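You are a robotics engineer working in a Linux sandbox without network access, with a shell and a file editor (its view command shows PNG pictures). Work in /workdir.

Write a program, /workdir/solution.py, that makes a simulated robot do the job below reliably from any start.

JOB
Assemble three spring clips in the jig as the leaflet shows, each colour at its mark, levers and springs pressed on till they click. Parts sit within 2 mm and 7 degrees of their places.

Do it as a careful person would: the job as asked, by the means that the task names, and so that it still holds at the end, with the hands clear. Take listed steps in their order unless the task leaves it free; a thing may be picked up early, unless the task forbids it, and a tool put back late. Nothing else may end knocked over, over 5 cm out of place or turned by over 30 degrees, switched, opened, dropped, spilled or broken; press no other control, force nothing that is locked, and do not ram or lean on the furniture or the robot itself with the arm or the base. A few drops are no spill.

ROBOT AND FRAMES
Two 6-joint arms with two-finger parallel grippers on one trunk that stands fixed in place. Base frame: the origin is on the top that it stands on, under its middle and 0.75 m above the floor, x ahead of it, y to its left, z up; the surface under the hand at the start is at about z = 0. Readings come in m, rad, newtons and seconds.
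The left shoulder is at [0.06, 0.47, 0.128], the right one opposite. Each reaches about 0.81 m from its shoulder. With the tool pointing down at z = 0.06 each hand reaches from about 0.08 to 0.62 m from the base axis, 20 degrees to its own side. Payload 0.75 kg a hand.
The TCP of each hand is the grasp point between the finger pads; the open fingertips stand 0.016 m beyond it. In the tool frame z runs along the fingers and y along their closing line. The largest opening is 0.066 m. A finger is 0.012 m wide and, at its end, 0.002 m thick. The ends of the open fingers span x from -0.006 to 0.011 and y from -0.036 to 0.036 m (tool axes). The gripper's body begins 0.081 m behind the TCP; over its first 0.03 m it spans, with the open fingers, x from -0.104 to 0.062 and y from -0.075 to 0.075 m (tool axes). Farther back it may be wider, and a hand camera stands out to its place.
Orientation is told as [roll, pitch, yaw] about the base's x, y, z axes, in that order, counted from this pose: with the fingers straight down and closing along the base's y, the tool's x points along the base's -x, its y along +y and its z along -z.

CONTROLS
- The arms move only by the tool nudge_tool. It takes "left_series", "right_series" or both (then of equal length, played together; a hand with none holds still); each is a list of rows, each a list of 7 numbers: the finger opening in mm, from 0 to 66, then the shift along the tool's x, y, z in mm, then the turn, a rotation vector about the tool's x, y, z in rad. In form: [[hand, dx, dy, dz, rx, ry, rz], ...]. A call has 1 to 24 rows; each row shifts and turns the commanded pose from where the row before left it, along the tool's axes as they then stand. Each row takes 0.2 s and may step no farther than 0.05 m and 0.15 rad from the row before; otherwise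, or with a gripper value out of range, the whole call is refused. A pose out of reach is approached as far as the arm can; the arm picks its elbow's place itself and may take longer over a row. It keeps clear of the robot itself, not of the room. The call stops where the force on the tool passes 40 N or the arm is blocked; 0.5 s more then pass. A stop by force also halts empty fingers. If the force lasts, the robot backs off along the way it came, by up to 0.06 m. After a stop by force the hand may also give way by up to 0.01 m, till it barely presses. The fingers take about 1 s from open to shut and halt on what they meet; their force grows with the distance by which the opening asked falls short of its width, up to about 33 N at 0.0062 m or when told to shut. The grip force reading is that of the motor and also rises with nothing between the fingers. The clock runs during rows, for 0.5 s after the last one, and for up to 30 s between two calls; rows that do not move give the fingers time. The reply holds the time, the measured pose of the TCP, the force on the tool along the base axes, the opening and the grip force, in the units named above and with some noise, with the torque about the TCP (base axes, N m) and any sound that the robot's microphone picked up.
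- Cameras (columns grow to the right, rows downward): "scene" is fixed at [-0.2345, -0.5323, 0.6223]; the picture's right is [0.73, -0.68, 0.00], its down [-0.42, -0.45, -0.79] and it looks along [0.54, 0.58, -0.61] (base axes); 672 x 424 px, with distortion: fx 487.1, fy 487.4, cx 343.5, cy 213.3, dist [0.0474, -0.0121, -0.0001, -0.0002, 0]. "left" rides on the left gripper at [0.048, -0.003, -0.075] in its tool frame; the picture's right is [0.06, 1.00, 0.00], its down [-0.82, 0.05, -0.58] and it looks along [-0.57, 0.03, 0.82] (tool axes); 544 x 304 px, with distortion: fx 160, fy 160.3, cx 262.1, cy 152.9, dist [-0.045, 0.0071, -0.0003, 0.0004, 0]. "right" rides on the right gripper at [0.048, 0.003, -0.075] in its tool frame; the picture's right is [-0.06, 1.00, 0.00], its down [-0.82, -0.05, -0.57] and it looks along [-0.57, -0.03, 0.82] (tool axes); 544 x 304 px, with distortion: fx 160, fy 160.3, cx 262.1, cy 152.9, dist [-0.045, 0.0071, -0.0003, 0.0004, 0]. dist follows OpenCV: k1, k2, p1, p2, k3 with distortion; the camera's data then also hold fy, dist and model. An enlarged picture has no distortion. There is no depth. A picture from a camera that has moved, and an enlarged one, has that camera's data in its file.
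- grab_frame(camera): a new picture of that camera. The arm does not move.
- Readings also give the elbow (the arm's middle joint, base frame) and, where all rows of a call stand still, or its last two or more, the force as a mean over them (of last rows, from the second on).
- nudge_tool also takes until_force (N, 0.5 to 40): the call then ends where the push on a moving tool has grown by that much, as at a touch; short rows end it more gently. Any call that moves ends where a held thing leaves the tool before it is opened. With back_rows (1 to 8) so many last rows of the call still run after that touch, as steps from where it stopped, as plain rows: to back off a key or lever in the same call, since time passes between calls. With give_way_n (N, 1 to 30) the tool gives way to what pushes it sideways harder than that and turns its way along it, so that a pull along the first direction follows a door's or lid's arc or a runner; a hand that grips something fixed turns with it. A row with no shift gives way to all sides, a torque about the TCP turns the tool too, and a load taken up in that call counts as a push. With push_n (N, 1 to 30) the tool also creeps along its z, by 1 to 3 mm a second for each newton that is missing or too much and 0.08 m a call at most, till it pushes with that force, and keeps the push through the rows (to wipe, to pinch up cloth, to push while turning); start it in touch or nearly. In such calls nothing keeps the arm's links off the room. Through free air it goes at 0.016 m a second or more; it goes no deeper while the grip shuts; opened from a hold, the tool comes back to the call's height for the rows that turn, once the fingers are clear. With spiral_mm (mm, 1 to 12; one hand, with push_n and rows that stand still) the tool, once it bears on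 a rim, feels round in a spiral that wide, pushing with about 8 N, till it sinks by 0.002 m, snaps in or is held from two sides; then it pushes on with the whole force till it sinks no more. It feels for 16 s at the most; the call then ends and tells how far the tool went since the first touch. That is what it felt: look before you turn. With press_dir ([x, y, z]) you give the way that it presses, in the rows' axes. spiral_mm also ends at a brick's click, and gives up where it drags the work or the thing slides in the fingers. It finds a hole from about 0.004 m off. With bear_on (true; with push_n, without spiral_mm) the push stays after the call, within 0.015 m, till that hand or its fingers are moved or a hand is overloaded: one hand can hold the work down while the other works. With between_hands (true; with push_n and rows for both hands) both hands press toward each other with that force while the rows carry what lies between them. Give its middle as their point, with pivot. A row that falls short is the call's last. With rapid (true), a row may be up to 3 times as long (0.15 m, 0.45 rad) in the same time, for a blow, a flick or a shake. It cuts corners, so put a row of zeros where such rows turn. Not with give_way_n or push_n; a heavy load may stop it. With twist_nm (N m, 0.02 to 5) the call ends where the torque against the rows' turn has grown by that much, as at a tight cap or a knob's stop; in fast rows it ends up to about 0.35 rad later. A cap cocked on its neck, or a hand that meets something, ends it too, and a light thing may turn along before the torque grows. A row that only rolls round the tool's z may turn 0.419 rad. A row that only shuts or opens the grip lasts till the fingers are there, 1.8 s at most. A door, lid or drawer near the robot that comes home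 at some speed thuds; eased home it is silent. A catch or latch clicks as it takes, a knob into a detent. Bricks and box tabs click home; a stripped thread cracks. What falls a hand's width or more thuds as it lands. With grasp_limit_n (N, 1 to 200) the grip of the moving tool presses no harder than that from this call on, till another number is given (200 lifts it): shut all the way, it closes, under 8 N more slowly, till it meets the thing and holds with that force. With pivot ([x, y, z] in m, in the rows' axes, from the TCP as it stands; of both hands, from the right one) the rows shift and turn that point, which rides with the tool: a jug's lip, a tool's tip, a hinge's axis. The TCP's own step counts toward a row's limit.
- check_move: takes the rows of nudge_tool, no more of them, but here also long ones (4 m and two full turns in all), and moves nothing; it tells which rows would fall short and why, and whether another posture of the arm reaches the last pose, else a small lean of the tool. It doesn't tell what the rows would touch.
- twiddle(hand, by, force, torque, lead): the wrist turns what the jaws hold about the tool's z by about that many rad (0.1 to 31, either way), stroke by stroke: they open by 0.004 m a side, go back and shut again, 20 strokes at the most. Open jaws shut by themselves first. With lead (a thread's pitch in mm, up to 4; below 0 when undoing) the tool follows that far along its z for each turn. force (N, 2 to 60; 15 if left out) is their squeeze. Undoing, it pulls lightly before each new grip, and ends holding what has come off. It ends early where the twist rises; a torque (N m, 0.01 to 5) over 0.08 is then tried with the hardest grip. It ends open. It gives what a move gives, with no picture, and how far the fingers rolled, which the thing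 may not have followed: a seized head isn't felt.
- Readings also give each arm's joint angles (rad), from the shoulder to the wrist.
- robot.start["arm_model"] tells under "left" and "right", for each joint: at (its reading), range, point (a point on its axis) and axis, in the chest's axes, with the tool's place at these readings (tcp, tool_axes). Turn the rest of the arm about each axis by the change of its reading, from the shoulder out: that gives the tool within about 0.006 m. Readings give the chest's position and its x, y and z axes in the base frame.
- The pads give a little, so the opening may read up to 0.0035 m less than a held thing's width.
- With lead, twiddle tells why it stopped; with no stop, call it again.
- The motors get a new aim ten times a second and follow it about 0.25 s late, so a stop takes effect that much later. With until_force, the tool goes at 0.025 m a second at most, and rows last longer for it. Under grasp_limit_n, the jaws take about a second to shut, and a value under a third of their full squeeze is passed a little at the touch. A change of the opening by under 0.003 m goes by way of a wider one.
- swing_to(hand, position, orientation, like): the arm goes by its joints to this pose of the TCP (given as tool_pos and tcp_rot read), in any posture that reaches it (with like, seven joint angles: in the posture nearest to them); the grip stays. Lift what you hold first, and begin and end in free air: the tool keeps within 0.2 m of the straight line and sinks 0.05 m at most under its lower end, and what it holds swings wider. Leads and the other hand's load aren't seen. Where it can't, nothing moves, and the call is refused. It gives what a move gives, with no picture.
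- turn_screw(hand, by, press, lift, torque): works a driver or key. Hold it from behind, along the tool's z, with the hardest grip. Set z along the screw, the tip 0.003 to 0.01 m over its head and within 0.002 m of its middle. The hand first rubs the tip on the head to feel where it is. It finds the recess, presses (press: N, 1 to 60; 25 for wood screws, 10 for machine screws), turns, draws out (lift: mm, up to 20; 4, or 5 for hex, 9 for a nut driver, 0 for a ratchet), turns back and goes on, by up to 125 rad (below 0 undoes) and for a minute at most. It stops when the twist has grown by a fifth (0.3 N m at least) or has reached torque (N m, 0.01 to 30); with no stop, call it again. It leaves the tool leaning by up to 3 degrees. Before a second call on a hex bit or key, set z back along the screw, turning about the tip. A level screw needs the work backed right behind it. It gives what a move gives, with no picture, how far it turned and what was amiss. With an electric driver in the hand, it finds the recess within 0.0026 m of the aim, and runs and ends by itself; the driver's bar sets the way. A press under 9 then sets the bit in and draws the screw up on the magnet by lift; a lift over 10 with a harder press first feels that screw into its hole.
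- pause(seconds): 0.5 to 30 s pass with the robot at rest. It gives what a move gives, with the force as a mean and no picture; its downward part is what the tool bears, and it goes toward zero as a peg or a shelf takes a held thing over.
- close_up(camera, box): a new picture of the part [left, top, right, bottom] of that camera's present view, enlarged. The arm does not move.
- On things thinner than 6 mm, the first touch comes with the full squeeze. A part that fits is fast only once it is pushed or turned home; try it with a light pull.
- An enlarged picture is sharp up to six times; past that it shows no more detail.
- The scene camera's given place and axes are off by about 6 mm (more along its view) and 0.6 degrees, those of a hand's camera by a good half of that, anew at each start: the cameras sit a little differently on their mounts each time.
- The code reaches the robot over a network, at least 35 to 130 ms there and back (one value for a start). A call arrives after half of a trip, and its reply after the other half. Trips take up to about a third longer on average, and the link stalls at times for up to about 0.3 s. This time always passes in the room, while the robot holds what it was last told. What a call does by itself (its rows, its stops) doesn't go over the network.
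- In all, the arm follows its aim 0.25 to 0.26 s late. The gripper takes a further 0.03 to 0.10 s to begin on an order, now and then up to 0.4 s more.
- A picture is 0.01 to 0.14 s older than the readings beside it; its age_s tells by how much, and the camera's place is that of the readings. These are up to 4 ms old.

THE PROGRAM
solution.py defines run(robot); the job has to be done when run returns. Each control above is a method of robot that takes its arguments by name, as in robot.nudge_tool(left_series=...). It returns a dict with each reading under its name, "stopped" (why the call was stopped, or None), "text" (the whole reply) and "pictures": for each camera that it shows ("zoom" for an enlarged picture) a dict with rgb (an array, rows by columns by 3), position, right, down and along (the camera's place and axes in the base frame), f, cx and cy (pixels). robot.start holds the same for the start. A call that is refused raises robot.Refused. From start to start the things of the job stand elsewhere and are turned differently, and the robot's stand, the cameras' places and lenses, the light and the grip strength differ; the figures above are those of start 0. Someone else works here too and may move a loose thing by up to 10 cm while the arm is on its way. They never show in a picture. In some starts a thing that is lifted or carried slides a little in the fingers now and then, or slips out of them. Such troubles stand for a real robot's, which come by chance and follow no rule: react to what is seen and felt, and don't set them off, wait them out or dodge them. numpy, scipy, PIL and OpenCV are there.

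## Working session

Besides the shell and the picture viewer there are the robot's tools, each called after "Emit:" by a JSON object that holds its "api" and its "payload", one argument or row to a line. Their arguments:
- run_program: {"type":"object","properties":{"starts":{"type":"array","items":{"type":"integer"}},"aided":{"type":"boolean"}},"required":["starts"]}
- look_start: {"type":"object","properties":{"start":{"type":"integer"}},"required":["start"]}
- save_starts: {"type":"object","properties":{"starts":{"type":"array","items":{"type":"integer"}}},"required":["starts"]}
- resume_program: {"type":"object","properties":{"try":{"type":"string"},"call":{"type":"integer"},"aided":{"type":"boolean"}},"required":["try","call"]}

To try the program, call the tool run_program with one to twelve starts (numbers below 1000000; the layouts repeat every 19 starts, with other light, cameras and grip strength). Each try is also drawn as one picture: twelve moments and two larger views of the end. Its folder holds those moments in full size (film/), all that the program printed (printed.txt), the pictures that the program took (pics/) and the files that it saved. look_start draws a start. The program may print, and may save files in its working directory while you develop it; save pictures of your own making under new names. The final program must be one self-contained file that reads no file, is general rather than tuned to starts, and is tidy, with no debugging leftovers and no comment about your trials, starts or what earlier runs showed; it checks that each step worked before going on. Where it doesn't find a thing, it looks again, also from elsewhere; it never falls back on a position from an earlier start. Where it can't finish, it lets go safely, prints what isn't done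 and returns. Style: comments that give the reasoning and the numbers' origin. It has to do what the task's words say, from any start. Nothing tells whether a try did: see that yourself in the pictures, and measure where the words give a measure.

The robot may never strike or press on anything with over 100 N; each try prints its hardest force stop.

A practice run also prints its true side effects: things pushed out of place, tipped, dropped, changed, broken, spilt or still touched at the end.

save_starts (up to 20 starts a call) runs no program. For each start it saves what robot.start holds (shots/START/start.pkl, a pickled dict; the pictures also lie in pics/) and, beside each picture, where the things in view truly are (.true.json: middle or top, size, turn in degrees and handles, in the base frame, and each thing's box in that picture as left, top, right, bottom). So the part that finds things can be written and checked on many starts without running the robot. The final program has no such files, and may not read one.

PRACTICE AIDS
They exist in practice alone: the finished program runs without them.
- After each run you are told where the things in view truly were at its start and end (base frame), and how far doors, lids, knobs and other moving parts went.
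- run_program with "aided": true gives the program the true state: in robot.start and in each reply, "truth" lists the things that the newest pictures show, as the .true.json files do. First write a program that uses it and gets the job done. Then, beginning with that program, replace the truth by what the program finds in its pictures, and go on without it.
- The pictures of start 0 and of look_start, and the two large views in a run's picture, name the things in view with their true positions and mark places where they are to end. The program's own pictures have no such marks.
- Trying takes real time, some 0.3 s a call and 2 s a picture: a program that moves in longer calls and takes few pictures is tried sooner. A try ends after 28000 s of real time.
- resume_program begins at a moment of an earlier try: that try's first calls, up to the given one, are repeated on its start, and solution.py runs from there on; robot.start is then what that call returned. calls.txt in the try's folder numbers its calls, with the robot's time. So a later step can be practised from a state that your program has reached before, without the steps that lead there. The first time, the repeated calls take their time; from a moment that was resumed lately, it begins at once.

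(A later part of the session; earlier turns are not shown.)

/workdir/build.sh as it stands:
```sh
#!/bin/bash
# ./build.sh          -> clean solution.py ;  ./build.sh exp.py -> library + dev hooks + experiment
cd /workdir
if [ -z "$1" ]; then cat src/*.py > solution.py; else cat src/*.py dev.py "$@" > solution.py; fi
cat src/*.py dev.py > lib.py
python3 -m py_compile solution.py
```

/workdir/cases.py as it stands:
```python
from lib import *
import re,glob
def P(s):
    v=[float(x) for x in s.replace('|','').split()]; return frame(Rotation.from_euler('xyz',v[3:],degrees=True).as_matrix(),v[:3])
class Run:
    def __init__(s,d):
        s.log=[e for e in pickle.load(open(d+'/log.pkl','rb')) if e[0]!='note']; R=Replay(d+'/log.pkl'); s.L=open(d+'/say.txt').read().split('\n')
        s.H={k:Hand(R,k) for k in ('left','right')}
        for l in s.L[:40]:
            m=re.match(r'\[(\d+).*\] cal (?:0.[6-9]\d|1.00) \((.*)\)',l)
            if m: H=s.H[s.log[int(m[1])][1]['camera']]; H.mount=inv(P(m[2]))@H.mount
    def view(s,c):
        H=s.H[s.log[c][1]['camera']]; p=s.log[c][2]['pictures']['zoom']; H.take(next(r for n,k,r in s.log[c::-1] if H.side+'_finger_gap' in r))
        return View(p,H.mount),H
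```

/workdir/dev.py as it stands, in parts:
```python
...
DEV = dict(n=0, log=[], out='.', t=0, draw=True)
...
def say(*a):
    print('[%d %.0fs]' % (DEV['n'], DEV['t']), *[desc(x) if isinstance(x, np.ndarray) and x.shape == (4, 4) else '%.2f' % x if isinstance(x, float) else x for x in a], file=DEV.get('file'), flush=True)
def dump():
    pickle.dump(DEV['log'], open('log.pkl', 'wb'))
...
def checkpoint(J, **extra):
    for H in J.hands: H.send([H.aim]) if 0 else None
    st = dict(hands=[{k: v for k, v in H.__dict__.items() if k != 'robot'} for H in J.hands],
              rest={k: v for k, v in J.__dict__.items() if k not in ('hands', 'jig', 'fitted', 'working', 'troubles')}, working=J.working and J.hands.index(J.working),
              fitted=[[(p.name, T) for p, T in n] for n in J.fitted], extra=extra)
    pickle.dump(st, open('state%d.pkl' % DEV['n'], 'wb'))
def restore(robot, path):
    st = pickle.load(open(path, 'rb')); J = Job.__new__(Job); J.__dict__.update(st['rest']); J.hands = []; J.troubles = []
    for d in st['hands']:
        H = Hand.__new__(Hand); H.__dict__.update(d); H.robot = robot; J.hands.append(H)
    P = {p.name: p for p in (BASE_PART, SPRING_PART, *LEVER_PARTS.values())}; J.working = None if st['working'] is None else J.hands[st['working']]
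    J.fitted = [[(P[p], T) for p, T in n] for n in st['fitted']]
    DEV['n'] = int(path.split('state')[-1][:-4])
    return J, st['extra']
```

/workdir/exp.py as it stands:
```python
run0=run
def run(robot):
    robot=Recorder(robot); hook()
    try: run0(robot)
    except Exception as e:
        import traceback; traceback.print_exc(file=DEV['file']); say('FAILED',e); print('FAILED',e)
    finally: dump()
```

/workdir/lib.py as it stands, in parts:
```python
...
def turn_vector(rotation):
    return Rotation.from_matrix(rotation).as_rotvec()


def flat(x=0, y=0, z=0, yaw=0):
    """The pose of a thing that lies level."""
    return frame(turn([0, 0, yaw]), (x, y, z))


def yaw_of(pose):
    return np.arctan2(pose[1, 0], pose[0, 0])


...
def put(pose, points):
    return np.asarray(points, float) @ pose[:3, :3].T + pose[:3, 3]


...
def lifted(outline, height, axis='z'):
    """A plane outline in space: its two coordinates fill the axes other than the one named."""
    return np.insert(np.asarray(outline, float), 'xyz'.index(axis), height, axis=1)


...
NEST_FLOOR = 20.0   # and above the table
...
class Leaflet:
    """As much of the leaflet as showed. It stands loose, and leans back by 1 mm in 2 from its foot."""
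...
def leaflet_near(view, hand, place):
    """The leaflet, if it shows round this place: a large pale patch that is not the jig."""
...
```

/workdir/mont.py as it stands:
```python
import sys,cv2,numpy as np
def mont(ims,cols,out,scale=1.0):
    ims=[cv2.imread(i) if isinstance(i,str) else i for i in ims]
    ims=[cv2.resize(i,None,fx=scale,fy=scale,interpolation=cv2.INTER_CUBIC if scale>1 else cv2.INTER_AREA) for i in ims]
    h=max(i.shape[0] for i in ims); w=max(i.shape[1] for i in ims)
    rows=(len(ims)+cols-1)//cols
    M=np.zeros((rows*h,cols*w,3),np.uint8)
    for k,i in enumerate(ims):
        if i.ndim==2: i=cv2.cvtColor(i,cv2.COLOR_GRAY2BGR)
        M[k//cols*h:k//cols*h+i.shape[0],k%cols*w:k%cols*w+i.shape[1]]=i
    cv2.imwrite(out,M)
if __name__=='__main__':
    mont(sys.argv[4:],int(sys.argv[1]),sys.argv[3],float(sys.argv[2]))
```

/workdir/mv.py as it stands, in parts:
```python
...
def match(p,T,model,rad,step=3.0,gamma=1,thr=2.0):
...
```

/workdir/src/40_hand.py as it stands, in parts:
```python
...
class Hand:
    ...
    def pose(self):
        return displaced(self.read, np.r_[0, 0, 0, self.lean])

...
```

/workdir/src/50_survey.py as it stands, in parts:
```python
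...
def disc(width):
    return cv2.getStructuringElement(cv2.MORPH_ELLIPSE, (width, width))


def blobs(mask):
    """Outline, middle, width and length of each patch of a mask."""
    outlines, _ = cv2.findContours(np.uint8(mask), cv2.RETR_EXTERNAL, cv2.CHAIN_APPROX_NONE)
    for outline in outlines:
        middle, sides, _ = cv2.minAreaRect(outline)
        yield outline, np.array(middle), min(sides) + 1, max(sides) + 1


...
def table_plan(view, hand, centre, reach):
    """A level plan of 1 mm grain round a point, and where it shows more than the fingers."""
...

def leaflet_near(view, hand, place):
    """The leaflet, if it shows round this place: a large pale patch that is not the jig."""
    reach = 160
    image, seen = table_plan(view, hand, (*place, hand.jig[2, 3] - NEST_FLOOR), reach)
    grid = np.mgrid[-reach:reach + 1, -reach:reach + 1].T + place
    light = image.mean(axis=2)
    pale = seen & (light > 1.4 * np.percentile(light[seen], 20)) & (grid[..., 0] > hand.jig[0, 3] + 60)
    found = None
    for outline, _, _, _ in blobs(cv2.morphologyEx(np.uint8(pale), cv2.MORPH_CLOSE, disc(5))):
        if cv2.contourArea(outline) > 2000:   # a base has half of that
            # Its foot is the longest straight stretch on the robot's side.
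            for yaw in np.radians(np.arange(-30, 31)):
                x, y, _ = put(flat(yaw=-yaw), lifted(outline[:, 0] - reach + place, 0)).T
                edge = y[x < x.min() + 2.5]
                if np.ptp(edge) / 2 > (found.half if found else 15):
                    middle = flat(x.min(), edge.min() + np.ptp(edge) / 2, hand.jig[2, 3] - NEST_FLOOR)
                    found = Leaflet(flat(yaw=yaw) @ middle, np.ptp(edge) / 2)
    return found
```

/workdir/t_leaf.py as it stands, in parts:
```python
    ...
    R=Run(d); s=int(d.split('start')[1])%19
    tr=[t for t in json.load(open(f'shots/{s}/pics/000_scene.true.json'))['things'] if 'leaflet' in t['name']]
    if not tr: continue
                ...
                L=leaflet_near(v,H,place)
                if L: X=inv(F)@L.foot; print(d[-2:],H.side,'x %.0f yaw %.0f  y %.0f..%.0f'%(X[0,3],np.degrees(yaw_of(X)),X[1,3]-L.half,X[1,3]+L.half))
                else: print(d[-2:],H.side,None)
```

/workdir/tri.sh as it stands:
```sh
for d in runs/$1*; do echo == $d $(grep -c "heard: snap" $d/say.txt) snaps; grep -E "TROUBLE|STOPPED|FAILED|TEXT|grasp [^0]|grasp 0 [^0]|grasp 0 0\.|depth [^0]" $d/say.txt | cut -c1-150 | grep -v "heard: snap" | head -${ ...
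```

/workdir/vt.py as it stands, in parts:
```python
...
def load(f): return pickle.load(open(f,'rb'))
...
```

Emit:
{"api": "run_program", "payload": {
  "starts": [40,59,44,51,38,41,42,43,45,46,47,49]
}}

```text
start 40: the program ran to its end; ended at 578 s after 397 calls; force stops 0; side effects: none; picture: runs/029_start40/film.png
truly, at the start (base frame, m): large clip base middle [0.235, 0.231, 0.021], turned -30.0 degrees; large clip base middle [0.209, 0.191, 0.021], turned 145.0 degrees; large clip base middle [0.187, 0.147, 0.021], turned -34.0 degrees; red clip lever middle [0.352, -0.301, 0.017], turned 12.0 degrees; large clip spring middle [0.403, 0.189, 0.006], turned -98.0 degrees; yellow clip lever middle [0.352, -0.351, 0.017], turned 18.0 degrees; large clip spring middle [0.437, -0.091, 0.006], turned -18.0 degrees; blue clip lever middle [0.33, -0.257, 0.017], turned -163.0 degrees; large clip spring middle [0.533, -0.27, 0.006], turned -94.0 degrees; ribbed parts board middle [0.21, 0.19, 0.008], turned -122.0 degrees; leaflet middle [0.58, -0.036, 0.133], turned -90.0 degrees; ribbed parts board middle [0.344, -0.303, 0.008], turned -75.0 degrees; brass thumb nut middle [0.295, 0.4, 0.009], turned 90.0 degrees; brass thumb nut middle [0.23, 0.4, 0.009], turned 90.0 degrees; thick black washer middle [0.46, 0.413, 0.016], turned -90.0 degrees; brass core insert middle [0.3, 0.475, 0.008], turned -80.0 degrees
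truly, at the end (base frame, m): large clip base middle [0.282, 0.012, 0.026], turned 0.0 degrees; large clip base middle [0.281, -0.05, 0.026], turned 0.0 degrees; large clip base middle [0.281, -0.112, 0.026], turned 0.0 degrees; red clip lever middle [0.277, 0.012, 0.027], turned 0.0 degrees; large clip spring middle [0.269, 0.012, 0.026], turned -1.0 degrees; yellow clip lever middle [0.277, -0.05, 0.027], turned 0.0 degrees; large clip spring middle [0.437, -0.091, 0.006], turned -18.0 degrees; blue clip lever middle [0.277, -0.112, 0.027], turned 0.0 degrees; large clip spring middle [0.533, -0.27, 0.006], turned -94.0 degrees; ribbed parts board middle [0.21, 0.19, 0.008], turned -122.0 degrees; ribbed parts board middle [0.344, -0.303, 0.008], turned -75.0 degrees; leaflet middle [0.58, -0.036, 0.133], turned -90.0 degrees; brass thumb nut middle [0.295, 0.4, 0.009], turned 90.0 degrees; brass thumb nut middle [0.23, 0.4, 0.009], turned 90.0 degrees; thick black washer middle [0.46, 0.413, 0.016], turned -90.0 degrees
FAILED Can't pickle <class '<run_path>.Leaflet'>: import of module '<run_path>' failed

start 59: the program ran to its end; ended at 470 s after 335 calls; force stops 0; side effects: none; picture: runs/029_start59/film.png
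truly, at the start (base frame, m): large clip base middle [0.235, 0.231, 0.021], turned -30.0 degrees; large clip base middle [0.209, 0.191, 0.021], turned 145.0 degrees; large clip base middle [0.187, 0.147, 0.021], turned -34.0 degrees; red clip lever middle [0.352, -0.301, 0.017], turned 12.0 degrees; large clip spring middle [0.403, 0.188, 0.006], turned -98.0 degrees; yellow clip lever middle [0.352, -0.351, 0.017], turned 18.0 degrees; large clip spring middle [0.437, -0.091, 0.006], turned -18.0 degrees; blue clip lever middle [0.33, -0.257, 0.017], turned -163.0 degrees; large clip spring middle [0.533, -0.27, 0.006], turned -94.0 degrees; ribbed parts board middle [0.21, 0.19, 0.008], turned -122.0 degrees; ribbed parts board middle [0.344, -0.303, 0.008], turned -75.0 degrees; leaflet middle [0.58, -0.036, 0.133], turned -90.0 degrees; brass thumb nut middle [0.295, 0.4, 0.009], turned 90.0 degrees; brass thumb nut middle [0.23, 0.4, 0.009], turned 90.0 degrees; thick black washer middle [0.46, 0.413, 0.016], turned -90.0 degrees; brass core insert middle [0.3, 0.475, 0.008], turned -80.0 degrees
truly, at the end (base frame, m): large clip base middle [0.281, 0.012, 0.026], turned 0.0 degrees; large clip base middle [0.281, -0.112, 0.026], turned 0.0 degrees; large clip base middle [0.281, -0.05, 0.026], turned 0.0 degrees; red clip lever middle [0.277, 0.012, 0.027], turned 0.0 degrees; large clip spring middle [0.268, 0.012, 0.026], turned 0.0 degrees; yellow clip lever middle [0.277, -0.05, 0.027], turned 0.0 degrees; large clip spring middle [0.437, -0.091, 0.006], turned -18.0 degrees; blue clip lever middle [0.277, -0.112, 0.027], turned 0.0 degrees; large clip spring middle [0.533, -0.27, 0.006], turned -94.0 degrees; ribbed parts board middle [0.21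, 0.19, 0.008], turned -122.0 degrees; ribbed parts board middle [0.344, -0.303, 0.008], turned -75.0 degrees; leaflet middle [0.58, -0.036, 0.133], turned -90.0 degrees; brass thumb nut middle [0.295, 0.4, 0.009], turned 90.0 degrees; brass thumb nut middle [0.23, 0.4, 0.009], turned 90.0 degrees; thick black washer middle [0.46, 0.413, 0.016], turned -90.0 degrees
FAILED Can't pickle <class '<run_path>.Leaflet'>: import of module '<run_path>' failed

start 44: the program ran to its end; ended at 80 s after 60 calls; force stops 0; side effects: none; picture: runs/029_start44/film.png
truly, at the start (base frame, m): large clip base middle [0.333, 0.224, 0.021], turned 6.0 degrees; large clip base middle [0.336, 0.176, 0.021], turned -179.0 degrees; large clip base middle [0.346, 0.128, 0.021], turned 2.0 degrees; red clip lever middle [0.241, -0.276, 0.017], turned -33.0 degrees; large clip spring middle [0.353, -0.047, 0.006], turned 6.0 degrees; yellow clip lever middle [0.206, -0.311, 0.017], turned -27.0 degrees; large clip spring middle [0.356, -0.096, 0.006], turned -36.0 degrees; blue clip lever middle [0.256, -0.23, 0.017], turned 152.0 degrees; large clip spring middle [0.49, -0.243, 0.006], turned 24.0 degrees; ribbed parts board middle [0.339, 0.176, 0.008], turned -86.0 degrees; ribbed parts board middle [0.234, -0.272, 0.008], turned -120.0 degrees; leaflet middle [0.539, 0.02, 0.133], turned -93.0 degrees; brass thumb nut middle [0.295, 0.4, 0.009], turned 90.0 degrees; brass thumb nut middle [0.23, 0.4, 0.009], turned 90.0 degrees; thick black washer middle [0.46, 0.413, 0.016], turned -90.0 degrees; brass core insert middle [0.3, 0.475, 0.008], turned -80.0 degrees
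truly, at the end (base frame, m): large clip base middle [0.281, 0.012, 0.026], turned 0.0 degrees; large clip base middle [0.336, 0.176, 0.021], turned -179.0 degrees; large clip base middle [0.346, 0.128, 0.021], turned 2.0 degrees; red clip lever middle [0.241, -0.276, 0.017], turned -33.0 degrees; large clip spring middle [0.353, -0.047, 0.006], turned 6.0 degrees; yellow clip lever middle [0.206, -0.311, 0.017], turned -27.0 degrees; large clip spring middle [0.356, -0.096, 0.006], turned -36.0 degrees; blue clip lever middle [0.256, -0.23, 0.017], turned 152.0 degrees; large clip spring middle [0.49, -0.243, 0.006], turned 24.0 degrees; ribbed parts board middle [0.339, 0.176, 0.008], turned -86.0 degrees; ribbed parts board middle [0.234, -0.272, 0.008], turned -120.0 degrees; leaflet middle [0.539, 0.02, 0.133], turned -93.0 degrees; brass thumb nut middle [0.295, 0.4, 0.009], turned 90.0 degrees; brass thumb nut middle [0.23, 0.4, 0.009], turned 90.0 degrees; thick black washer middle [0.46, 0.413, 0.016], turned -90.0 degrees
FAILED Can't pickle <class '<run_path>.Leaflet'>: import of module '<run_path>' failed

start 51: the program ran to its end; ended at 219 s after 157 calls; force stops 0; side effects: none; picture: runs/029_start51/film.png
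truly, at the start (base frame, m): large clip base middle [0.368, 0.296, 0.021], turned -13.0 degrees; large clip base middle [0.354, 0.251, 0.021], turned 162.0 degrees; large clip base middle [0.347, 0.202, 0.021], turned -17.0 degrees; red clip lever middle [0.309, -0.198, 0.017], turned 23.0 degrees; large clip spring middle [0.373, 0.007, 0.006], turned -98.0 degrees; yellow clip lever middle [0.318, -0.247, 0.017], turned 29.0 degrees; large clip spring middle [0.435, 0.003, 0.006], turned 33.0 degrees; blue clip lever middle [0.279, -0.159, 0.017], turned -152.0 degrees; large clip spring middle [0.394, -0.245, 0.006], turned 178.0 degrees; ribbed parts board middle [0.302, -0.202, 0.008], turned -64.0 degrees; ribbed parts board middle [0.357, 0.25, 0.008], turned -105.0 degrees; leaflet middle [0.602, 0.062, 0.133], turned -87.0 degrees; brass thumb nut middle [0.295, 0.5, 0.009], turned 90.0 degrees; brass thumb nut middle [0.23, 0.5, 0.009], turned 90.0 degrees
truly, at the end (base frame, m): large clip base middle [0.281, 0.05, 0.026], turned 0.0 degrees; large clip base middle [0.281, 0.113, 0.026], turned 0.0 degrees; large clip base middle [0.281, -0.012, 0.026], turned 0.0 degrees; red clip lever middle [0.309, -0.198, 0.017], turned 23.0 degrees; large clip spring middle [0.373, 0.007, 0.006], turned -98.0 degrees; yellow clip lever middle [0.318, -0.247, 0.017], turned 29.0 degrees; large clip spring middle [0.435, 0.003, 0.006], turned 33.0 degrees; blue clip lever middle [0.279, -0.159, 0.017], turned -152.0 degrees; large clip spring middle [0.394, -0.245, 0.006], turned 178.0 degrees; ribbed parts board middle [0.357, 0.25, 0.008], turned -105.0 degrees; ribbed parts board middle [0.302, -0.202, 0.008], turned -64.0 degrees; leaflet middle [0.602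, 0.062, 0.133], turned -87.0 degrees
FAILED Can't pickle <class '<run_path>.Leaflet'>: import of module '<run_path>' failed

start 38: the program ran to its end; ended at 454 s after 331 calls; force stops 0; side effects: none; picture: runs/029_start38/film.png
truly, at the start (base frame, m): large clip base middle [0.254, 0.279, 0.021], turned -29.0 degrees; large clip base middle [0.228, 0.238, 0.021], turned 146.0 degrees; large clip base middle [0.208, 0.193, 0.021], turned -33.0 degrees; red clip lever middle [0.144, -0.248, 0.017], turned -9.0 degrees; large clip spring middle [0.357, 0.114, 0.006], turned -57.0 degrees; yellow clip lever middle [0.126, -0.295, 0.017], turned -3.0 degrees; large clip spring middle [0.386, -0.213, 0.006], turned -97.0 degrees; blue clip lever middle [0.139, -0.199, 0.017], turned 176.0 degrees; large clip spring middle [0.208, -0.186, 0.006], turned -153.0 degrees; ribbed parts board middle [0.23, 0.237, 0.008], turned -121.0 degrees; leaflet middle [0.537, -0.09, 0.133], turned -89.0 degrees; ribbed parts board middle [0.136, -0.247, 0.008], turned -96.0 degrees; brass thumb nut middle [0.245, 0.45, 0.009], turned 90.0 degrees; thick black washer middle [0.41, 0.463, 0.016], turned -90.0 degrees; brass thumb nut middle [0.18, 0.45, 0.009], turned 90.0 degrees; copper sprue bush middle [0.41, 0.515, 0.019], turned -90.0 degrees
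truly, at the end (base frame, m): large clip base middle [0.231, 0.0, 0.026], turned 0.0 degrees; large clip base middle [0.231, -0.062, 0.026], turned 0.0 degrees; large clip base middle [0.231, 0.063, 0.026], turned 0.0 degrees; red clip lever middle [0.227, 0.063, 0.027], turned 0.0 degrees; large clip spring middle [0.218, 0.063, 0.026], turned -180.0 degrees; yellow clip lever middle [0.227, 0.0, 0.027], turned 0.0 degrees; large clip spring middle [0.386, -0.213, 0.006], turned -97.0 degrees; blue clip lever middle [0.227, -0.062, 0.027], turned 0.0 degrees; large clip spring middle [0.208, -0.186, 0.006], turned -153.0 degrees; ribbed parts board middle [0.23, 0.237, 0.008], turned -121.0 degrees; ribbed parts board middle [0.136, -0.247, 0.008], turned -96.0 degrees; leaflet middle [0.537, -0.09, 0.133], turned -89.0 degrees; brass thumb nut middle [0.245, 0.45, 0.009], turned 90.0 degrees; brass thumb nut middle [0.18, 0.45, 0.009], turned 90.0 degrees; thick black washer middle [0.41, 0.463, 0.016], turned -90.0 degrees
FAILED Can't pickle <class '<run_path>.Leaflet'>: import of module '<run_path>' failed

start 41: the program ran to its end; ended at 532 s after 358 calls; force stops 0; side effects: none; picture: runs/029_start41/film.png
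truly, at the start (base frame, m): large clip base middle [0.323, 0.318, 0.021], turned -6.0 degrees; large clip base middle [0.315, 0.271, 0.021], turned 169.0 degrees; large clip base middle [0.314, 0.222, 0.021], turned -10.0 degrees; red clip lever middle [0.216, -0.231, 0.017], turned 11.0 degrees; large clip spring middle [0.435, 0.25, 0.006], turned 122.0 degrees; yellow clip lever middle [0.215, -0.281, 0.017], turned 17.0 degrees; large clip spring middle [0.409, -0.093, 0.006], turned -81.0 degrees; blue clip lever middle [0.194, -0.187, 0.017], turned -164.0 degrees; large clip spring middle [0.356, -0.024, 0.006], turned -167.0 degrees; thick black washer middle [0.46, 0.463, 0.016], turned -90.0 degrees; copper sprue bush middle [0.46, 0.515, 0.019], turned -90.0 degrees; brass thumb nut middle [0.295, 0.45, 0.009], turned 90.0 degrees; leaflet middle [0.61, -0.013, 0.133], turned -86.0 degrees; wooden bush holder middle [0.46, 0.515, 0.009], turned -90.0 degrees; ribbed parts board middle [0.317, 0.27, 0.008], turned -98.0 degrees; steel locating ring middle [0.38, 0.55, 0.005], turned -90.0 degrees
truly, at the end (base frame, m): large clip base middle [0.281, 0.062, 0.026], turned 0.0 degrees; large clip base middle [0.281, 0.0, 0.026], turned 0.0 degrees; large clip base middle [0.281, -0.062, 0.026], turned 0.0 degrees; red clip lever middle [0.277, 0.062, 0.027], turned 0.0 degrees; large clip spring middle [0.268, 0.062, 0.026], turned 1.0 degrees; yellow clip lever middle [0.277, 0.0, 0.027], turned 0.0 degrees; large clip spring middle [0.409, -0.093, 0.006], turned -81.0 degrees; blue clip lever middle [0.277, -0.062, 0.027], turned 0.0 degrees; large clip spring middle [0.356, -0.024, 0.006], turned -167.0 degrees; ribbed parts board middle [0.317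, 0.27, 0.008], turned -98.0 degrees; ribbed parts board middle [0.208, -0.233, 0.008], turned -76.0 degrees; leaflet middle [0.61, -0.013, 0.133], turned -86.0 degrees; brass thumb nut middle [0.295, 0.45, 0.009], turned 90.0 degrees; thick black washer middle [0.46, 0.463, 0.016], turned -90.0 degrees
FAILED Can't pickle <class '<run_path>.Leaflet'>: import of module '<run_path>' failed

start 42: the program ran to its end; ended at 434 s after 319 calls; force stops 0; side effects: none; picture: runs/029_start42/film.png
truly, at the start (base frame, m): large clip base middle [0.233, 0.215, 0.021], turned -33.0 degrees; large clip base middle [0.205, 0.176, 0.021], turned 142.0 degrees; large clip base middle [0.182, 0.133, 0.021], turned -37.0 degrees; red clip lever middle [0.287, -0.309, 0.017], turned -10.0 degrees; large clip spring middle [0.389, 0.036, 0.006], turned -113.0 degrees; yellow clip lever middle [0.268, -0.355, 0.017], turned -4.0 degrees; large clip spring middle [0.389, -0.262, 0.006], turned -2.0 degrees; blue clip lever middle [0.283, -0.26, 0.017], turned 175.0 degrees; large clip spring middle [0.327, -0.192, 0.006], turned 177.0 degrees; ribbed parts board middle [0.207, 0.174, 0.008], turned -125.0 degrees; ribbed parts board middle [0.279, -0.308, 0.008], turned -97.0 degrees; leaflet middle [0.588, -0.132, 0.133], turned -97.0 degrees; brass thumb nut middle [0.295, 0.4, 0.009], turned 90.0 degrees; brass thumb nut middle [0.23, 0.4, 0.009], turned 90.0 degrees; thick black washer middle [0.46, 0.413, 0.016], turned -90.0 degrees; brass core insert middle [0.3, 0.475, 0.008], turned -80.0 degrees
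truly, at the end (base frame, m): large clip base middle [0.281, 0.012, 0.026], turned 0.0 degrees; large clip base middle [0.281, -0.112, 0.026], turned 0.0 degrees; large clip base middle [0.281, -0.05, 0.026], turned 0.0 degrees; red clip lever middle [0.276, 0.012, 0.027], turned 0.0 degrees; large clip spring middle [0.268, 0.012, 0.026], turned 0.0 degrees; yellow clip lever middle [0.277, -0.05, 0.027], turned 0.0 degrees; large clip spring middle [0.389, -0.262, 0.006], turned -2.0 degrees; blue clip lever middle [0.277, -0.112, 0.027], turned 0.0 degrees; large clip spring middle [0.327, -0.192, 0.006], turned 177.0 degrees; ribbed parts board middle [0.207, 0.174, 0.008], turned -125.0 degrees; ribbed parts board middle [0.279, -0.308, 0.008], turned -97.0 degrees; leaflet middle [0.588, -0.132, 0.133], turned -97.0 degrees; brass thumb nut middle [0.295, 0.4, 0.009], turned 90.0 degrees; brass thumb nut middle [0.23, 0.4, 0.009], turned 90.0 degrees; thick black washer middle [0.46, 0.413, 0.016], turned -90.0 degrees
FAILED Can't pickle <class '<run_path>.Leaflet'>: import of module '<run_path>' failed

start 43: the program ran to its end; ended at 116 s after 78 calls; force stops 0; side effects: none; picture: runs/029_start43/film.png
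truly, at the start (base frame, m): large clip base middle [0.321, 0.269, 0.021], turned -27.0 degrees; large clip base middle [0.298, 0.227, 0.021], turned 148.0 degrees; large clip base middle [0.28, 0.181, 0.021], turned -31.0 degrees; red clip lever middle [0.154, -0.196, 0.017], turned -23.0 degrees; large clip spring middle [0.348, 0.043, 0.006], turned -169.0 degrees; yellow clip lever middle [0.125, -0.237, 0.017], turned -17.0 degrees; large clip spring middle [0.347, -0.149, 0.006], turned -64.0 degrees; blue clip lever middle [0.16, -0.148, 0.017], turned 162.0 degrees; large clip spring middle [0.3, -0.177, 0.006], turned -85.0 degrees; ribbed parts board middle [0.3, 0.225, 0.008], turned -119.0 degrees; ribbed parts board middle [0.146, -0.194, 0.008], turned -110.0 degrees; leaflet middle [0.544, -0.014, 0.133], turned -80.0 degrees; thick black washer middle [0.41, 0.463, 0.016], turned -90.0 degrees; brass thumb nut middle [0.245, 0.45, 0.009], turned 90.0 degrees; copper sprue bush middle [0.41, 0.515, 0.019], turned -90.0 degrees; brass thumb nut middle [0.18, 0.45, 0.009], turned 90.0 degrees
truly, at the end (base frame, m): large clip base middle [0.321, 0.269, 0.021], turned -27.0 degrees; large clip base middle [0.231, 0.062, 0.026], turned 0.0 degrees; large clip base middle [0.28, 0.181, 0.021], turned -31.0 degrees; red clip lever middle [0.154, -0.196, 0.017], turned -23.0 degrees; large clip spring middle [0.348, 0.043, 0.006], turned -169.0 degrees; yellow clip lever middle [0.125, -0.237, 0.017], turned -17.0 degrees; large clip spring middle [0.347, -0.149, 0.006], turned -64.0 degrees; blue clip lever middle [0.16, -0.148, 0.017], turned 162.0 degrees; large clip spring middle [0.3, -0.177, 0.006], turned -85.0 degrees; ribbed parts board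 middle [0.3, 0.225, 0.008], turned -119.0 degrees; ribbed parts board middle [0.146, -0.194, 0.008], turned -110.0 degrees; leaflet middle [0.544, -0.014, 0.133], turned -80.0 degrees; brass thumb nut middle [0.245, 0.45, 0.009], turned 90.0 degrees; thick black washer middle [0.41, 0.463, 0.016], turned -90.0 degrees
FAILED Can't pickle <class '<run_path>.Leaflet'>: import of module '<run_path>' failed

start 45: the program ran to its end; ended at 309 s after 242 calls; force stops 0; side effects: none; picture: runs/029_start45/film.png
truly, at the start (base frame, m): large clip base middle [0.176, 0.277, 0.021], turned -21.0 degrees; large clip base middle [0.157, 0.234, 0.021], turned 154.0 degrees; large clip base middle [0.143, 0.187, 0.021], turned -25.0 degrees; red clip lever middle [0.359, -0.231, 0.017], turned -5.0 degrees; large clip spring middle [0.389, 0.018, 0.006], turned -65.0 degrees; yellow clip lever middle [0.344, -0.278, 0.017], turned 1.0 degrees; large clip spring middle [0.364, -0.116, 0.006], turned 1.0 degrees; blue clip lever middle [0.35, -0.182, 0.017], turned -180.0 degrees; large clip spring middle [0.446, -0.054, 0.006], turned -65.0 degrees; ribbed parts board middle [0.351, -0.23, 0.008], turned -92.0 degrees; leaflet middle [0.581, -0.051, 0.133], turned -86.0 degrees; ribbed parts board middle [0.159, 0.232, 0.008], turned -113.0 degrees; brass thumb nut middle [0.295, 0.45, 0.009], turned 90.0 degrees; brass thumb nut middle [0.23, 0.45, 0.009], turned 90.0 degrees; thick black washer middle [0.46, 0.463, 0.016], turned -90.0 degrees; copper sprue bush middle [0.46, 0.515, 0.019], turned -90.0 degrees
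truly, at the end (base frame, m): large clip base middle [0.281, 0.063, 0.026], turned 0.0 degrees; large clip base middle [0.281, 0.001, 0.026], turned 0.0 degrees; large clip base middle [0.281, -0.062, 0.026], turned 0.0 degrees; red clip lever middle [0.277, 0.063, 0.027], turned 0.0 degrees; large clip spring middle [0.389, 0.018, 0.006], turned -65.0 degrees; yellow clip lever middle [0.344, -0.278, 0.017], turned 1.0 degrees; large clip spring middle [0.364, -0.116, 0.006], turned 1.0 degrees; blue clip lever middle [0.277, -0.062, 0.027], turned 0.0 degrees; large clip spring middle [0.446, -0.054, 0.006], turned -65.0 degrees; ribbed parts board middle [0.351, -0.23, 0.008], turned -92.0 degrees; ribbed parts board middle [0.159, 0.232, 0.008], turned -113.0 degrees; brass thumb nut middle [0.23, 0.45, 0.009], turned 90.0 degrees; leaflet middle [0.581, -0.051, 0.133], turned -86.0 degrees; brass thumb nut middle [0.295, 0.45, 0.009], turned 90.0 degrees; black core insert middle [0.23, 0.525, 0.008], turned -87.0 degrees; brass core insert middle [0.3, 0.525, 0.008], turned -80.0 degrees
FAILED Can't pickle <class '<run_path>.Leaflet'>: import of module '<run_path>' failed

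start 46: the program ran to its end; ended at 837 s after 566 calls; force stops 0; side effects: none; picture: runs/029_start46/film.png
truly, at the start (base frame, m): large clip base middle [0.201, 0.25, 0.021], turned -7.0 degrees; large clip base middle [0.193, 0.202, 0.021], turned 168.0 degrees; large clip base middle [0.191, 0.154, 0.021], turned -11.0 degrees; red clip lever middle [0.321, -0.294, 0.017], turned 25.0 degrees; large clip spring middle [0.316, 0.167, 0.006], turned 175.0 degrees; yellow clip lever middle [0.332, -0.342, 0.017], turned 31.0 degrees; large clip spring middle [0.434, -0.205, 0.006], turned 104.0 degrees; blue clip lever middle [0.29, -0.256, 0.017], turned -150.0 degrees; large clip spring middle [0.445, -0.338, 0.006], turned 55.0 degrees; leaflet middle [0.509, 0.047, 0.133], turned -101.0 degrees; ribbed parts board middle [0.196, 0.202, 0.008], turned -99.0 degrees; ribbed parts board middle [0.314, -0.297, 0.008], turned -62.0 degrees; brass thumb nut middle [0.295, 0.4, 0.009], turned 90.0 degrees; brass thumb nut middle [0.23, 0.4, 0.009], turned 90.0 degrees; thick black washer middle [0.46, 0.413, 0.016], turned -90.0 degrees; brass core insert middle [0.3, 0.475, 0.008], turned -80.0 degrees
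truly, at the end (base frame, m): large clip base middle [0.281, 0.012, 0.026], turned 0.0 degrees; large clip base middle [0.281, -0.05, 0.026], turned 0.0 degrees; large clip base middle [0.281, -0.112, 0.026], turned 0.0 degrees; red clip lever middle [0.277, 0.012, 0.027], turned 0.0 degrees; large clip spring middle [0.268, -0.05, 0.026], turned 177.0 degrees; yellow clip lever middle [0.277, -0.05, 0.027], turned 0.0 degrees; large clip spring middle [0.268, 0.012, 0.026], turned -1.0 degrees; blue clip lever middle [0.277, -0.112, 0.027], turned -1.0 degrees; large clip spring middle [0.268, -0.112, 0.026], turned 180.0 degrees; ribbed parts board middle [0.314, -0.297, 0.008], turned -62.0 degrees; ribbed parts board middle [0.196, 0.202, 0.008], turned -99.0 degrees; brass thumb nut middle [0.23, 0.4, 0.009], turned 90.0 degrees; brass thumb nut middle [0.295, 0.4, 0.009], turned 90.0 degrees; black core insert middle [0.23, 0.475, 0.008], turned -87.0 degrees; brass core insert middle [0.3, 0.475, 0.008], turned -80.0 degrees; brass core insert middle [0.23, 0.535, 0.008], turned -85.0 degrees
All three clips are assembled.

start 47: the program ran to its end; ended at 441 s after 326 calls; force stops 0; side effects: none; picture: runs/029_start47/film.png
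truly, at the start (base frame, m): large clip base middle [0.272, 0.224, 0.021], turned 13.0 degrees; large clip base middle [0.281, 0.177, 0.021], turned -172.0 degrees; large clip base middle [0.296, 0.13, 0.021], turned 9.0 degrees; red clip lever middle [0.219, -0.28, 0.017], turned 26.0 degrees; large clip spring middle [0.407, 0.136, 0.006], turned -75.0 degrees; yellow clip lever middle [0.231, -0.329, 0.017], turned 32.0 degrees; large clip spring middle [0.378, -0.247, 0.006], turned 6.0 degrees; blue clip lever middle [0.187, -0.243, 0.017], turned -149.0 degrees; large clip spring middle [0.329, -0.234, 0.006], turned -31.0 degrees; ribbed parts board middle [0.283, 0.177, 0.008], turned -79.0 degrees; ribbed parts board middle [0.212, -0.284, 0.008], turned -61.0 degrees; leaflet middle [0.543, 0.075, 0.133], turned -88.0 degrees; brass thumb nut middle [0.295, 0.4, 0.009], turned 90.0 degrees; brass thumb nut middle [0.23, 0.4, 0.009], turned 90.0 degrees; thick black washer middle [0.46, 0.413, 0.016], turned -90.0 degrees; brass core insert middle [0.3, 0.475, 0.008], turned -80.0 degrees
truly, at the end (base frame, m): large clip base middle [0.281, 0.013, 0.026], turned 0.0 degrees; large clip base middle [0.281, -0.05, 0.026], turned 0.0 degrees; large clip base middle [0.281, -0.112, 0.026], turned 0.0 degrees; red clip lever middle [0.277, 0.013, 0.027], turned 0.0 degrees; large clip spring middle [0.269, 0.012, 0.026], turned 179.0 degrees; yellow clip lever middle [0.277, -0.05, 0.027], turned 0.0 degrees; large clip spring middle [0.378, -0.247, 0.006], turned 6.0 degrees; blue clip lever middle [0.277, -0.112, 0.027], turned 0.0 degrees; large clip spring middle [0.329, -0.234, 0.006], turned -31.0 degrees; ribbed parts board middle [0.283,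 0.177, 0.008], turned -79.0 degrees; ribbed parts board middle [0.212, -0.284, 0.008], turned -61.0 degrees; leaflet middle [0.543, 0.075, 0.133], turned -88.0 degrees; brass thumb nut middle [0.295, 0.4, 0.009], turned 90.0 degrees; brass thumb nut middle [0.23, 0.4, 0.009], turned 90.0 degrees; thick black washer middle [0.46, 0.413, 0.016], turned -90.0 degrees
FAILED Can't pickle <class '<run_path>.Leaflet'>: import of module '<run_path>' failed

start 49: the program ran to its end; ended at 341 s after 257 calls; force stops 0; side effects: lot lever2 is still touched; lot lever2 does not stay where it was left; picture: runs/029_start49/film.png
truly, at the start (base frame, m): large clip base middle [0.188, 0.22, 0.021], turned -23.0 degrees; large clip base middle [0.167, 0.177, 0.021], turned 152.0 degrees; large clip base middle [0.151, 0.13, 0.021], turned -27.0 degrees; red clip lever middle [0.216, -0.315, 0.017], turned 28.0 degrees; large clip spring middle [0.264, 0.14, 0.006], turned 74.0 degrees; yellow clip lever middle [0.23, -0.362, 0.017], turned 34.0 degrees; large clip spring middle [0.327, -0.061, 0.006], turned 136.0 degrees; blue clip lever middle [0.182, -0.279, 0.017], turned -147.0 degrees; large clip spring middle [0.17, -0.195, 0.006], turned -151.0 degrees; ribbed parts board middle [0.169, 0.175, 0.008], turned -115.0 degrees; leaflet middle [0.521, 0.004, 0.133], turned -73.0 degrees; brass thumb nut middle [0.245, 0.4, 0.009], turned 90.0 degrees; thick black washer middle [0.41, 0.413, 0.016], turned -90.0 degrees; brass thumb nut middle [0.18, 0.4, 0.009], turned 90.0 degrees; copper sprue bush middle [0.41, 0.465, 0.019], turned -90.0 degrees; brass core insert middle [0.25, 0.475, 0.008], turned -80.0 degrees
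truly, at the end (base frame, m): large clip base middle [0.231, 0.012, 0.026], turned 0.0 degrees; large clip base middle [0.231, -0.05, 0.026], turned 0.0 degrees; large clip base middle [0.232, -0.112, 0.026], turned 0.0 degrees; red clip lever middle [0.227, 0.012, 0.027], turned 0.0 degrees; large clip spring middle [0.264, 0.14, 0.006], turned 74.0 degrees; yellow clip lever middle [0.23, -0.362, 0.017], turned 34.0 degrees; large clip spring middle [0.327, -0.061, 0.006], turned 136.0 degrees; blue clip lever middle [0.227, -0.11, 0.039], turned 0.0 degrees; large clip spring middle [0.17, -0.195, 0.006], turned -151.0 degrees; ribbed parts board middle [0.209, -0.319, 0.008], turned -59.0 degrees; brass thumb nut middle [0.245, 0.4, 0.009], turned 90.0 degrees; brass thumb nut middle [0.18, 0.4, 0.009], turned 90.0 degrees; ribbed parts board middle [0.169, 0.175, 0.008], turned -115.0 degrees; brass core insert middle [0.25, 0.475, 0.008], turned -80.0 degrees; black core insert middle [0.18, 0.475, 0.008], turned -87.0 degrees; leaflet middle [0.521, 0.004, 0.133], turned -73.0 degrees
FAILED Can't pickle <class '<run_path>.Leaflet'>: import of module '<run_path>' failed
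```

```bash
cd /workdir && python3 - <<'EOF'
s=open('dev.py').read()
s=s.replace("not in ('hands', 'jig', 'fitted', 'working', 'troubles')}","not in ('hands', 'jig', 'fitted', 'working', 'troubles', 'leaflet')}, leaflet=J.leaflet and (J.leaflet.foot, J.leaflet.half)")
s=s.replace("""    pickle.dump(st, open('state%d.pkl' % DEV['n'], 'wb'))""","""    try: pickle.dump(st, open('state%d.pkl' % DEV['n'], 'wb'))
    except Exception as e: say('no checkpoint', e)""")
s=s.replace("J.hands = []; J.troubles = []","J.hands = []; J.troubles = []; J.leaflet = st.get('leaflet') and Leaflet(*st['leaflet'])")
open('dev.py','w').write(s)
EOF
./build.sh exp.py; bash tri.sh 029 | grep -v FAILED; grep -h -A1 "\] leaflet (" runs/029_start{44,51,43,45,49,46}/say.txt | grep -v "^--"; tail -42 runs/029_start49/say.txt | cut -c1-150 | head -28
```

```text
== runs/029_start38 4 snaps
== runs/029_start40 4 snaps
== runs/029_start41 4 snaps
== runs/029_start42 4 snaps
== runs/029_start43 0 snaps
== runs/029_start44 0 snaps
== runs/029_start45 2 snaps
== runs/029_start46 6 snaps
[329 482s] depth 68.86
[329 482s] grasp 1 0.30
== runs/029_start47 4 snaps
[270 358s] grasp 0 0.20
== runs/029_start49 1 snaps
[257 341s] TROUBLE the blue lever has slid too far in the fingers
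== runs/029_start51 0 snaps
== runs/029_start59 4 snaps
[29 44s] leaflet (465.75 175.28 -3.35 | 0.0 0.0 -1.0) 58.01
[30 44s] depth 0
[115 164s] leaflet (504.65 222.35 -1.84 | 0.0 0.0 1.0) 39.50
[116 164s] depth 0
[29 43s] leaflet (428.19 136.35 -0.48 | 0.0 0.0 12.0) 39.81
[30 43s] depth 0
[148 190s] leaflet (504.02 -185.70 -1.45 | 0.0 0.0 3.0) 80.63
[149 190s] depth 0
[211 266s] leaflet (498.71 -161.69 -1.45 | 0.0 0.0 4.0) 108.26
[212 266s] depth 0
[226 292s] leaflet (293.65 -273.07 1.96 | 0.0 0.0 0.0) 93.50
[227 292s] depth 0
[328 482s] leaflet (345.13 -151.93 0.94 | 0.0 0.0 0.0) 106.00
[329 482s] depth 68.86
[473 701s] leaflet (432.66 158.89 -1.47 | 0.0 0.0 -10.0) 118.87
[474 701s] depth 0
[249 324s]   fit lever 0.98 (0.65 0.23 -0.29 | 0.1 -0.1 -0.1)
[250 326s] held (1.17 0.00 -0.19 | 0.0 -0.3 0.0) 27.20
[254 337s]   fit lever 0.97 (9.32 1.25 -0.51 | -0.3 -0.2 8.6)
[254 337s] SLID (1.17 0.00 -0.19 | 0.0 -0.3 0.0) (9.32 1.25 -0.51 | -0.3 -0.2 8.6) 24.10
[254 337s]   jig 0.74 (232.93 -49.99 21.06 | -0.7 0.2 -0.3)
[254 337s]   fit base 0.82 (4.84 1.37 -30.86 | -0.4 0.3 -0.5)
[254 337s] part in seat (8.68 -0.29 24.97 | 0.1 -0.6 9.1)
[256 341s]   settle True 2 calls 4s [ -8.6   2.1 -15.2] -> [ 0.09 -1.12 -1.07 -2.36  2.31  1.08]
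[257 341s]   fit lever 0.98 (9.42 1.27 -0.56 | -0.4 -0.3 8.5)
[257 341s] TROUBLE the blue lever has slid too far in the fingers
Traceback (most recent call last):
  File "solution.py", line 1332, in fit
    self.insert(hand, part, k)
    ~~~~~~~~~~~^^^^^^^^^^^^^^^
  File "solution.py", line 1238, in insert
    seat = self.sight(hand, part, k, 6 if look else 20)
  File "solution.py", line 1210, in sight
    self.see_held(hand, view, part)
    ~~~~~~~~~~~~~^^^^^^^^^^^^^^^^^^
  File "solution.py", line 1203, in see_held
    raise Trouble(f'the {part.name} has slid too far in the fingers')
<run_path>.Trouble: the blue lever has slid too far in the fingers

During handling of the above exception, another exception occurred:

Traceback (most recent call last):
  File "solution.py", line 1485, in run
    try: run0(robot)
```

```bash
cd /workdir && cat > t_leaf2.py <<'EOF'
from cases import *
from mont import mont
import json
ims=[]
for d in sorted(glob.glob(sys.argv[1])):
    R=Run(d); s=int(d.split('start')[1])%19
    t=([t for t in json.load(open(f'shots/{s}/pics/000_scene.true.json'))['things'] if 'leaflet' in t['name']]+[dict(centre=(.61,-.013),yaw=-86)])[0]
    F=flat(t['centre'][0]*1e3,t['centre'][1]*1e3,0,np.radians(t['yaw']+90))@flat(-96)
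    for i,l in enumerate(R.L):
        m=re.match(r'\[(\d+).*\] leaflet',l)
        if m:
            c=int(m[1]); v,H=R.view(c); pose=P(re.search(r'\((.*)\)',R.L[i-1])[1]); seen=P(re.search(r'\((.*)\)',R.L[i-3])[1])
            H.slack=np.linalg.lstsq(H.jacobian[3:],turn_vector(pose[:3,:3]@seen[:3,:3].T@H.read[:3,:3].T),rcond=None)[0]
            H.jig=P([re.search(r'\((.*)\)',x)[1] for x in R.L[:i] if ']   jig' in x][-1])
            L=leaflet_near(v,H,pose[:2,3]); p=put(inv(F),pose[:3,3])
            txt='None'
            if L: X=inv(F)@L.foot; txt='x %.0f yaw %.0f  y %.0f..%.0f'%(X[0,3],np.degrees(yaw_of(X)),X[1,3]-L.half,X[1,3]+L.half)
            bad=(L is None and p[0]>-100 and abs(p[1])<310) or (L and abs(X[0,3])>15)
            if L or bad: print(d[-2:],c,'part',p[:2].round(),txt,'BAD' if bad else '')
            if bad or (d[-2:]=='46' and c in(226,328)): ims.append(v.rgb[:,:,::-1].astype('u1'))
if ims: mont(ims[:12],3,'v/a.png',1)
EOF
python3 t_leaf2.py 'runs/029*'
```

```text
38 277 part [-76. 209.] x 11 yaw -0  y 87..208 
40 343 part [-79. 226.] x 6 yaw 0  y 109..209 
41 302 part [-59. 276.] x 8 yaw 4  y 174..209 
42 273 part [-121.  145.] x 9 yaw -0  y 28..216 
43 29 part [-105.  275.] x 7 yaw 4  y 128..205 
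44 29 part [-113.  191.] x 8 yaw 1  y 97..212 
45 148 part [-135. -161.] x 11 yaw -0  y -213..-48 
45 211 part [-140. -113.] x 7 yaw -0  y -212..3 
46 328 part [  73. -262.] x -27 yaw 11  y -330..-121 BAD
46 473 part [-124.   78.] x 0 yaw 1  y -23..213 
47 59 part [-149.   64.] x -3 yaw 0  y -85..182 
47 269 part [-36.  67.] x 4 yaw 0  y -35..156 
49 226 part [-309. -172.] x -202 yaw -17  y -292..-101 BAD
51 29 part [-139.  196.] x -0 yaw -2  y 69..198 
51 115 part [-122.  245.] x 0 yaw -1  y 129..204 
59 284 part [-79. 225.] x 5 yaw -1  y 117..208 
```

View /workdir/v/a.png

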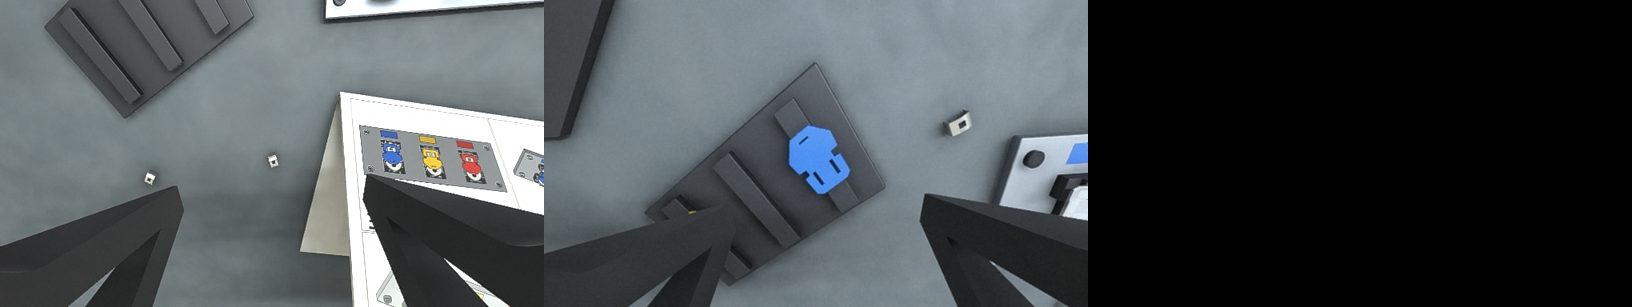

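```bash
cd /workdir && python3 - <<'EOF'
S='src/50_survey.py'
s=open(S).read()
a=s.index("def leaflet_near"); 
s=s[:a]+'''def leaflet_near(view, hand, place):
    """The leaflet, if it shows round this place: a large pale patch beyond the jig."""
    reach, floor = 160, hand.jig[2, 3] - NEST_FLOOR
    image, seen = table_plan(view, hand, (*place, floor), reach)
    ahead = np.arange(-reach, reach + 1)
    light = image.mean(axis=2)
    table = np.median(light[seen & (ahead < 0)])
    pale = seen & (light > 1.35 * table) & (place[0] + ahead > hand.jig[0, 3] + 60)
    step = np.roll(light, -3, axis=1) > 1.3 * np.roll(light, 3, axis=1)   # glare has no sharp edge
    found = None
    for outline, _, _, _ in blobs(cv2.morphologyEx(np.uint8(pale), cv2.MORPH_CLOSE, disc(5))):
        points = np.array([(u, v) for u, v in outline[:, 0] if step[v, u] and 3 < u < 2 * reach - 3])
        if cv2.contourArea(outline) > 2000 and len(points):   # a base has half that area
            # The foot is the longest straight stretch on the robot's side.
            for yaw in np.radians(np.arange(-30, 31)):
                x, y, _ = put(flat(yaw=-yaw), lifted(points - reach + place, 0)).T
                edge = y[x < x.min() + 2.5]
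                if np.ptp(edge) / 2 > (found.half if found else 15):
                    middle = flat(x.min(), edge.min() + np.ptp(edge) / 2, floor)
                    found = Leaflet(flat(yaw=yaw) @ middle, np.ptp(edge) / 2)
    return found


'''
open(S,'w').write(s)
EOF
./build.sh exp.py; python3 t_leaf2.py 'runs/029*'
```

```text
38 277 part [-76. 209.] x 11 yaw -1  y 87..208 
40 343 part [-79. 226.] x 7 yaw -1  y 110..209 
41 302 part [-59. 276.] x 8 yaw 1  y 175..209 
42 273 part [-121.  145.] x 9 yaw -0  y 28..216 
43 29 part [-105.  275.] x 8 yaw 4  y 127..204 
44 29 part [-113.  191.] x 8 yaw 2  y 94..210 
45 148 part [-135. -161.] x 12 yaw -0  y -213..-49 
45 211 part [-140. -113.] x 9 yaw -1  y -211..3 
46 328 part [  73. -262.] x 3 yaw -1  y -206..-112 
46 473 part [-124.   78.] x 1 yaw 1  y -23..212 
47 59 part [-149.   64.] x -2 yaw 0  y -85..182 
47 269 part [-36.  67.] x 4 yaw 0  y -35..156 
51 29 part [-139.  196.] x 1 yaw -2  y 69..197 
51 115 part [-122.  245.] x 1 yaw -1  y 130..204 
59 284 part [-79. 225.] x 5 yaw -2  y 117..207 
```

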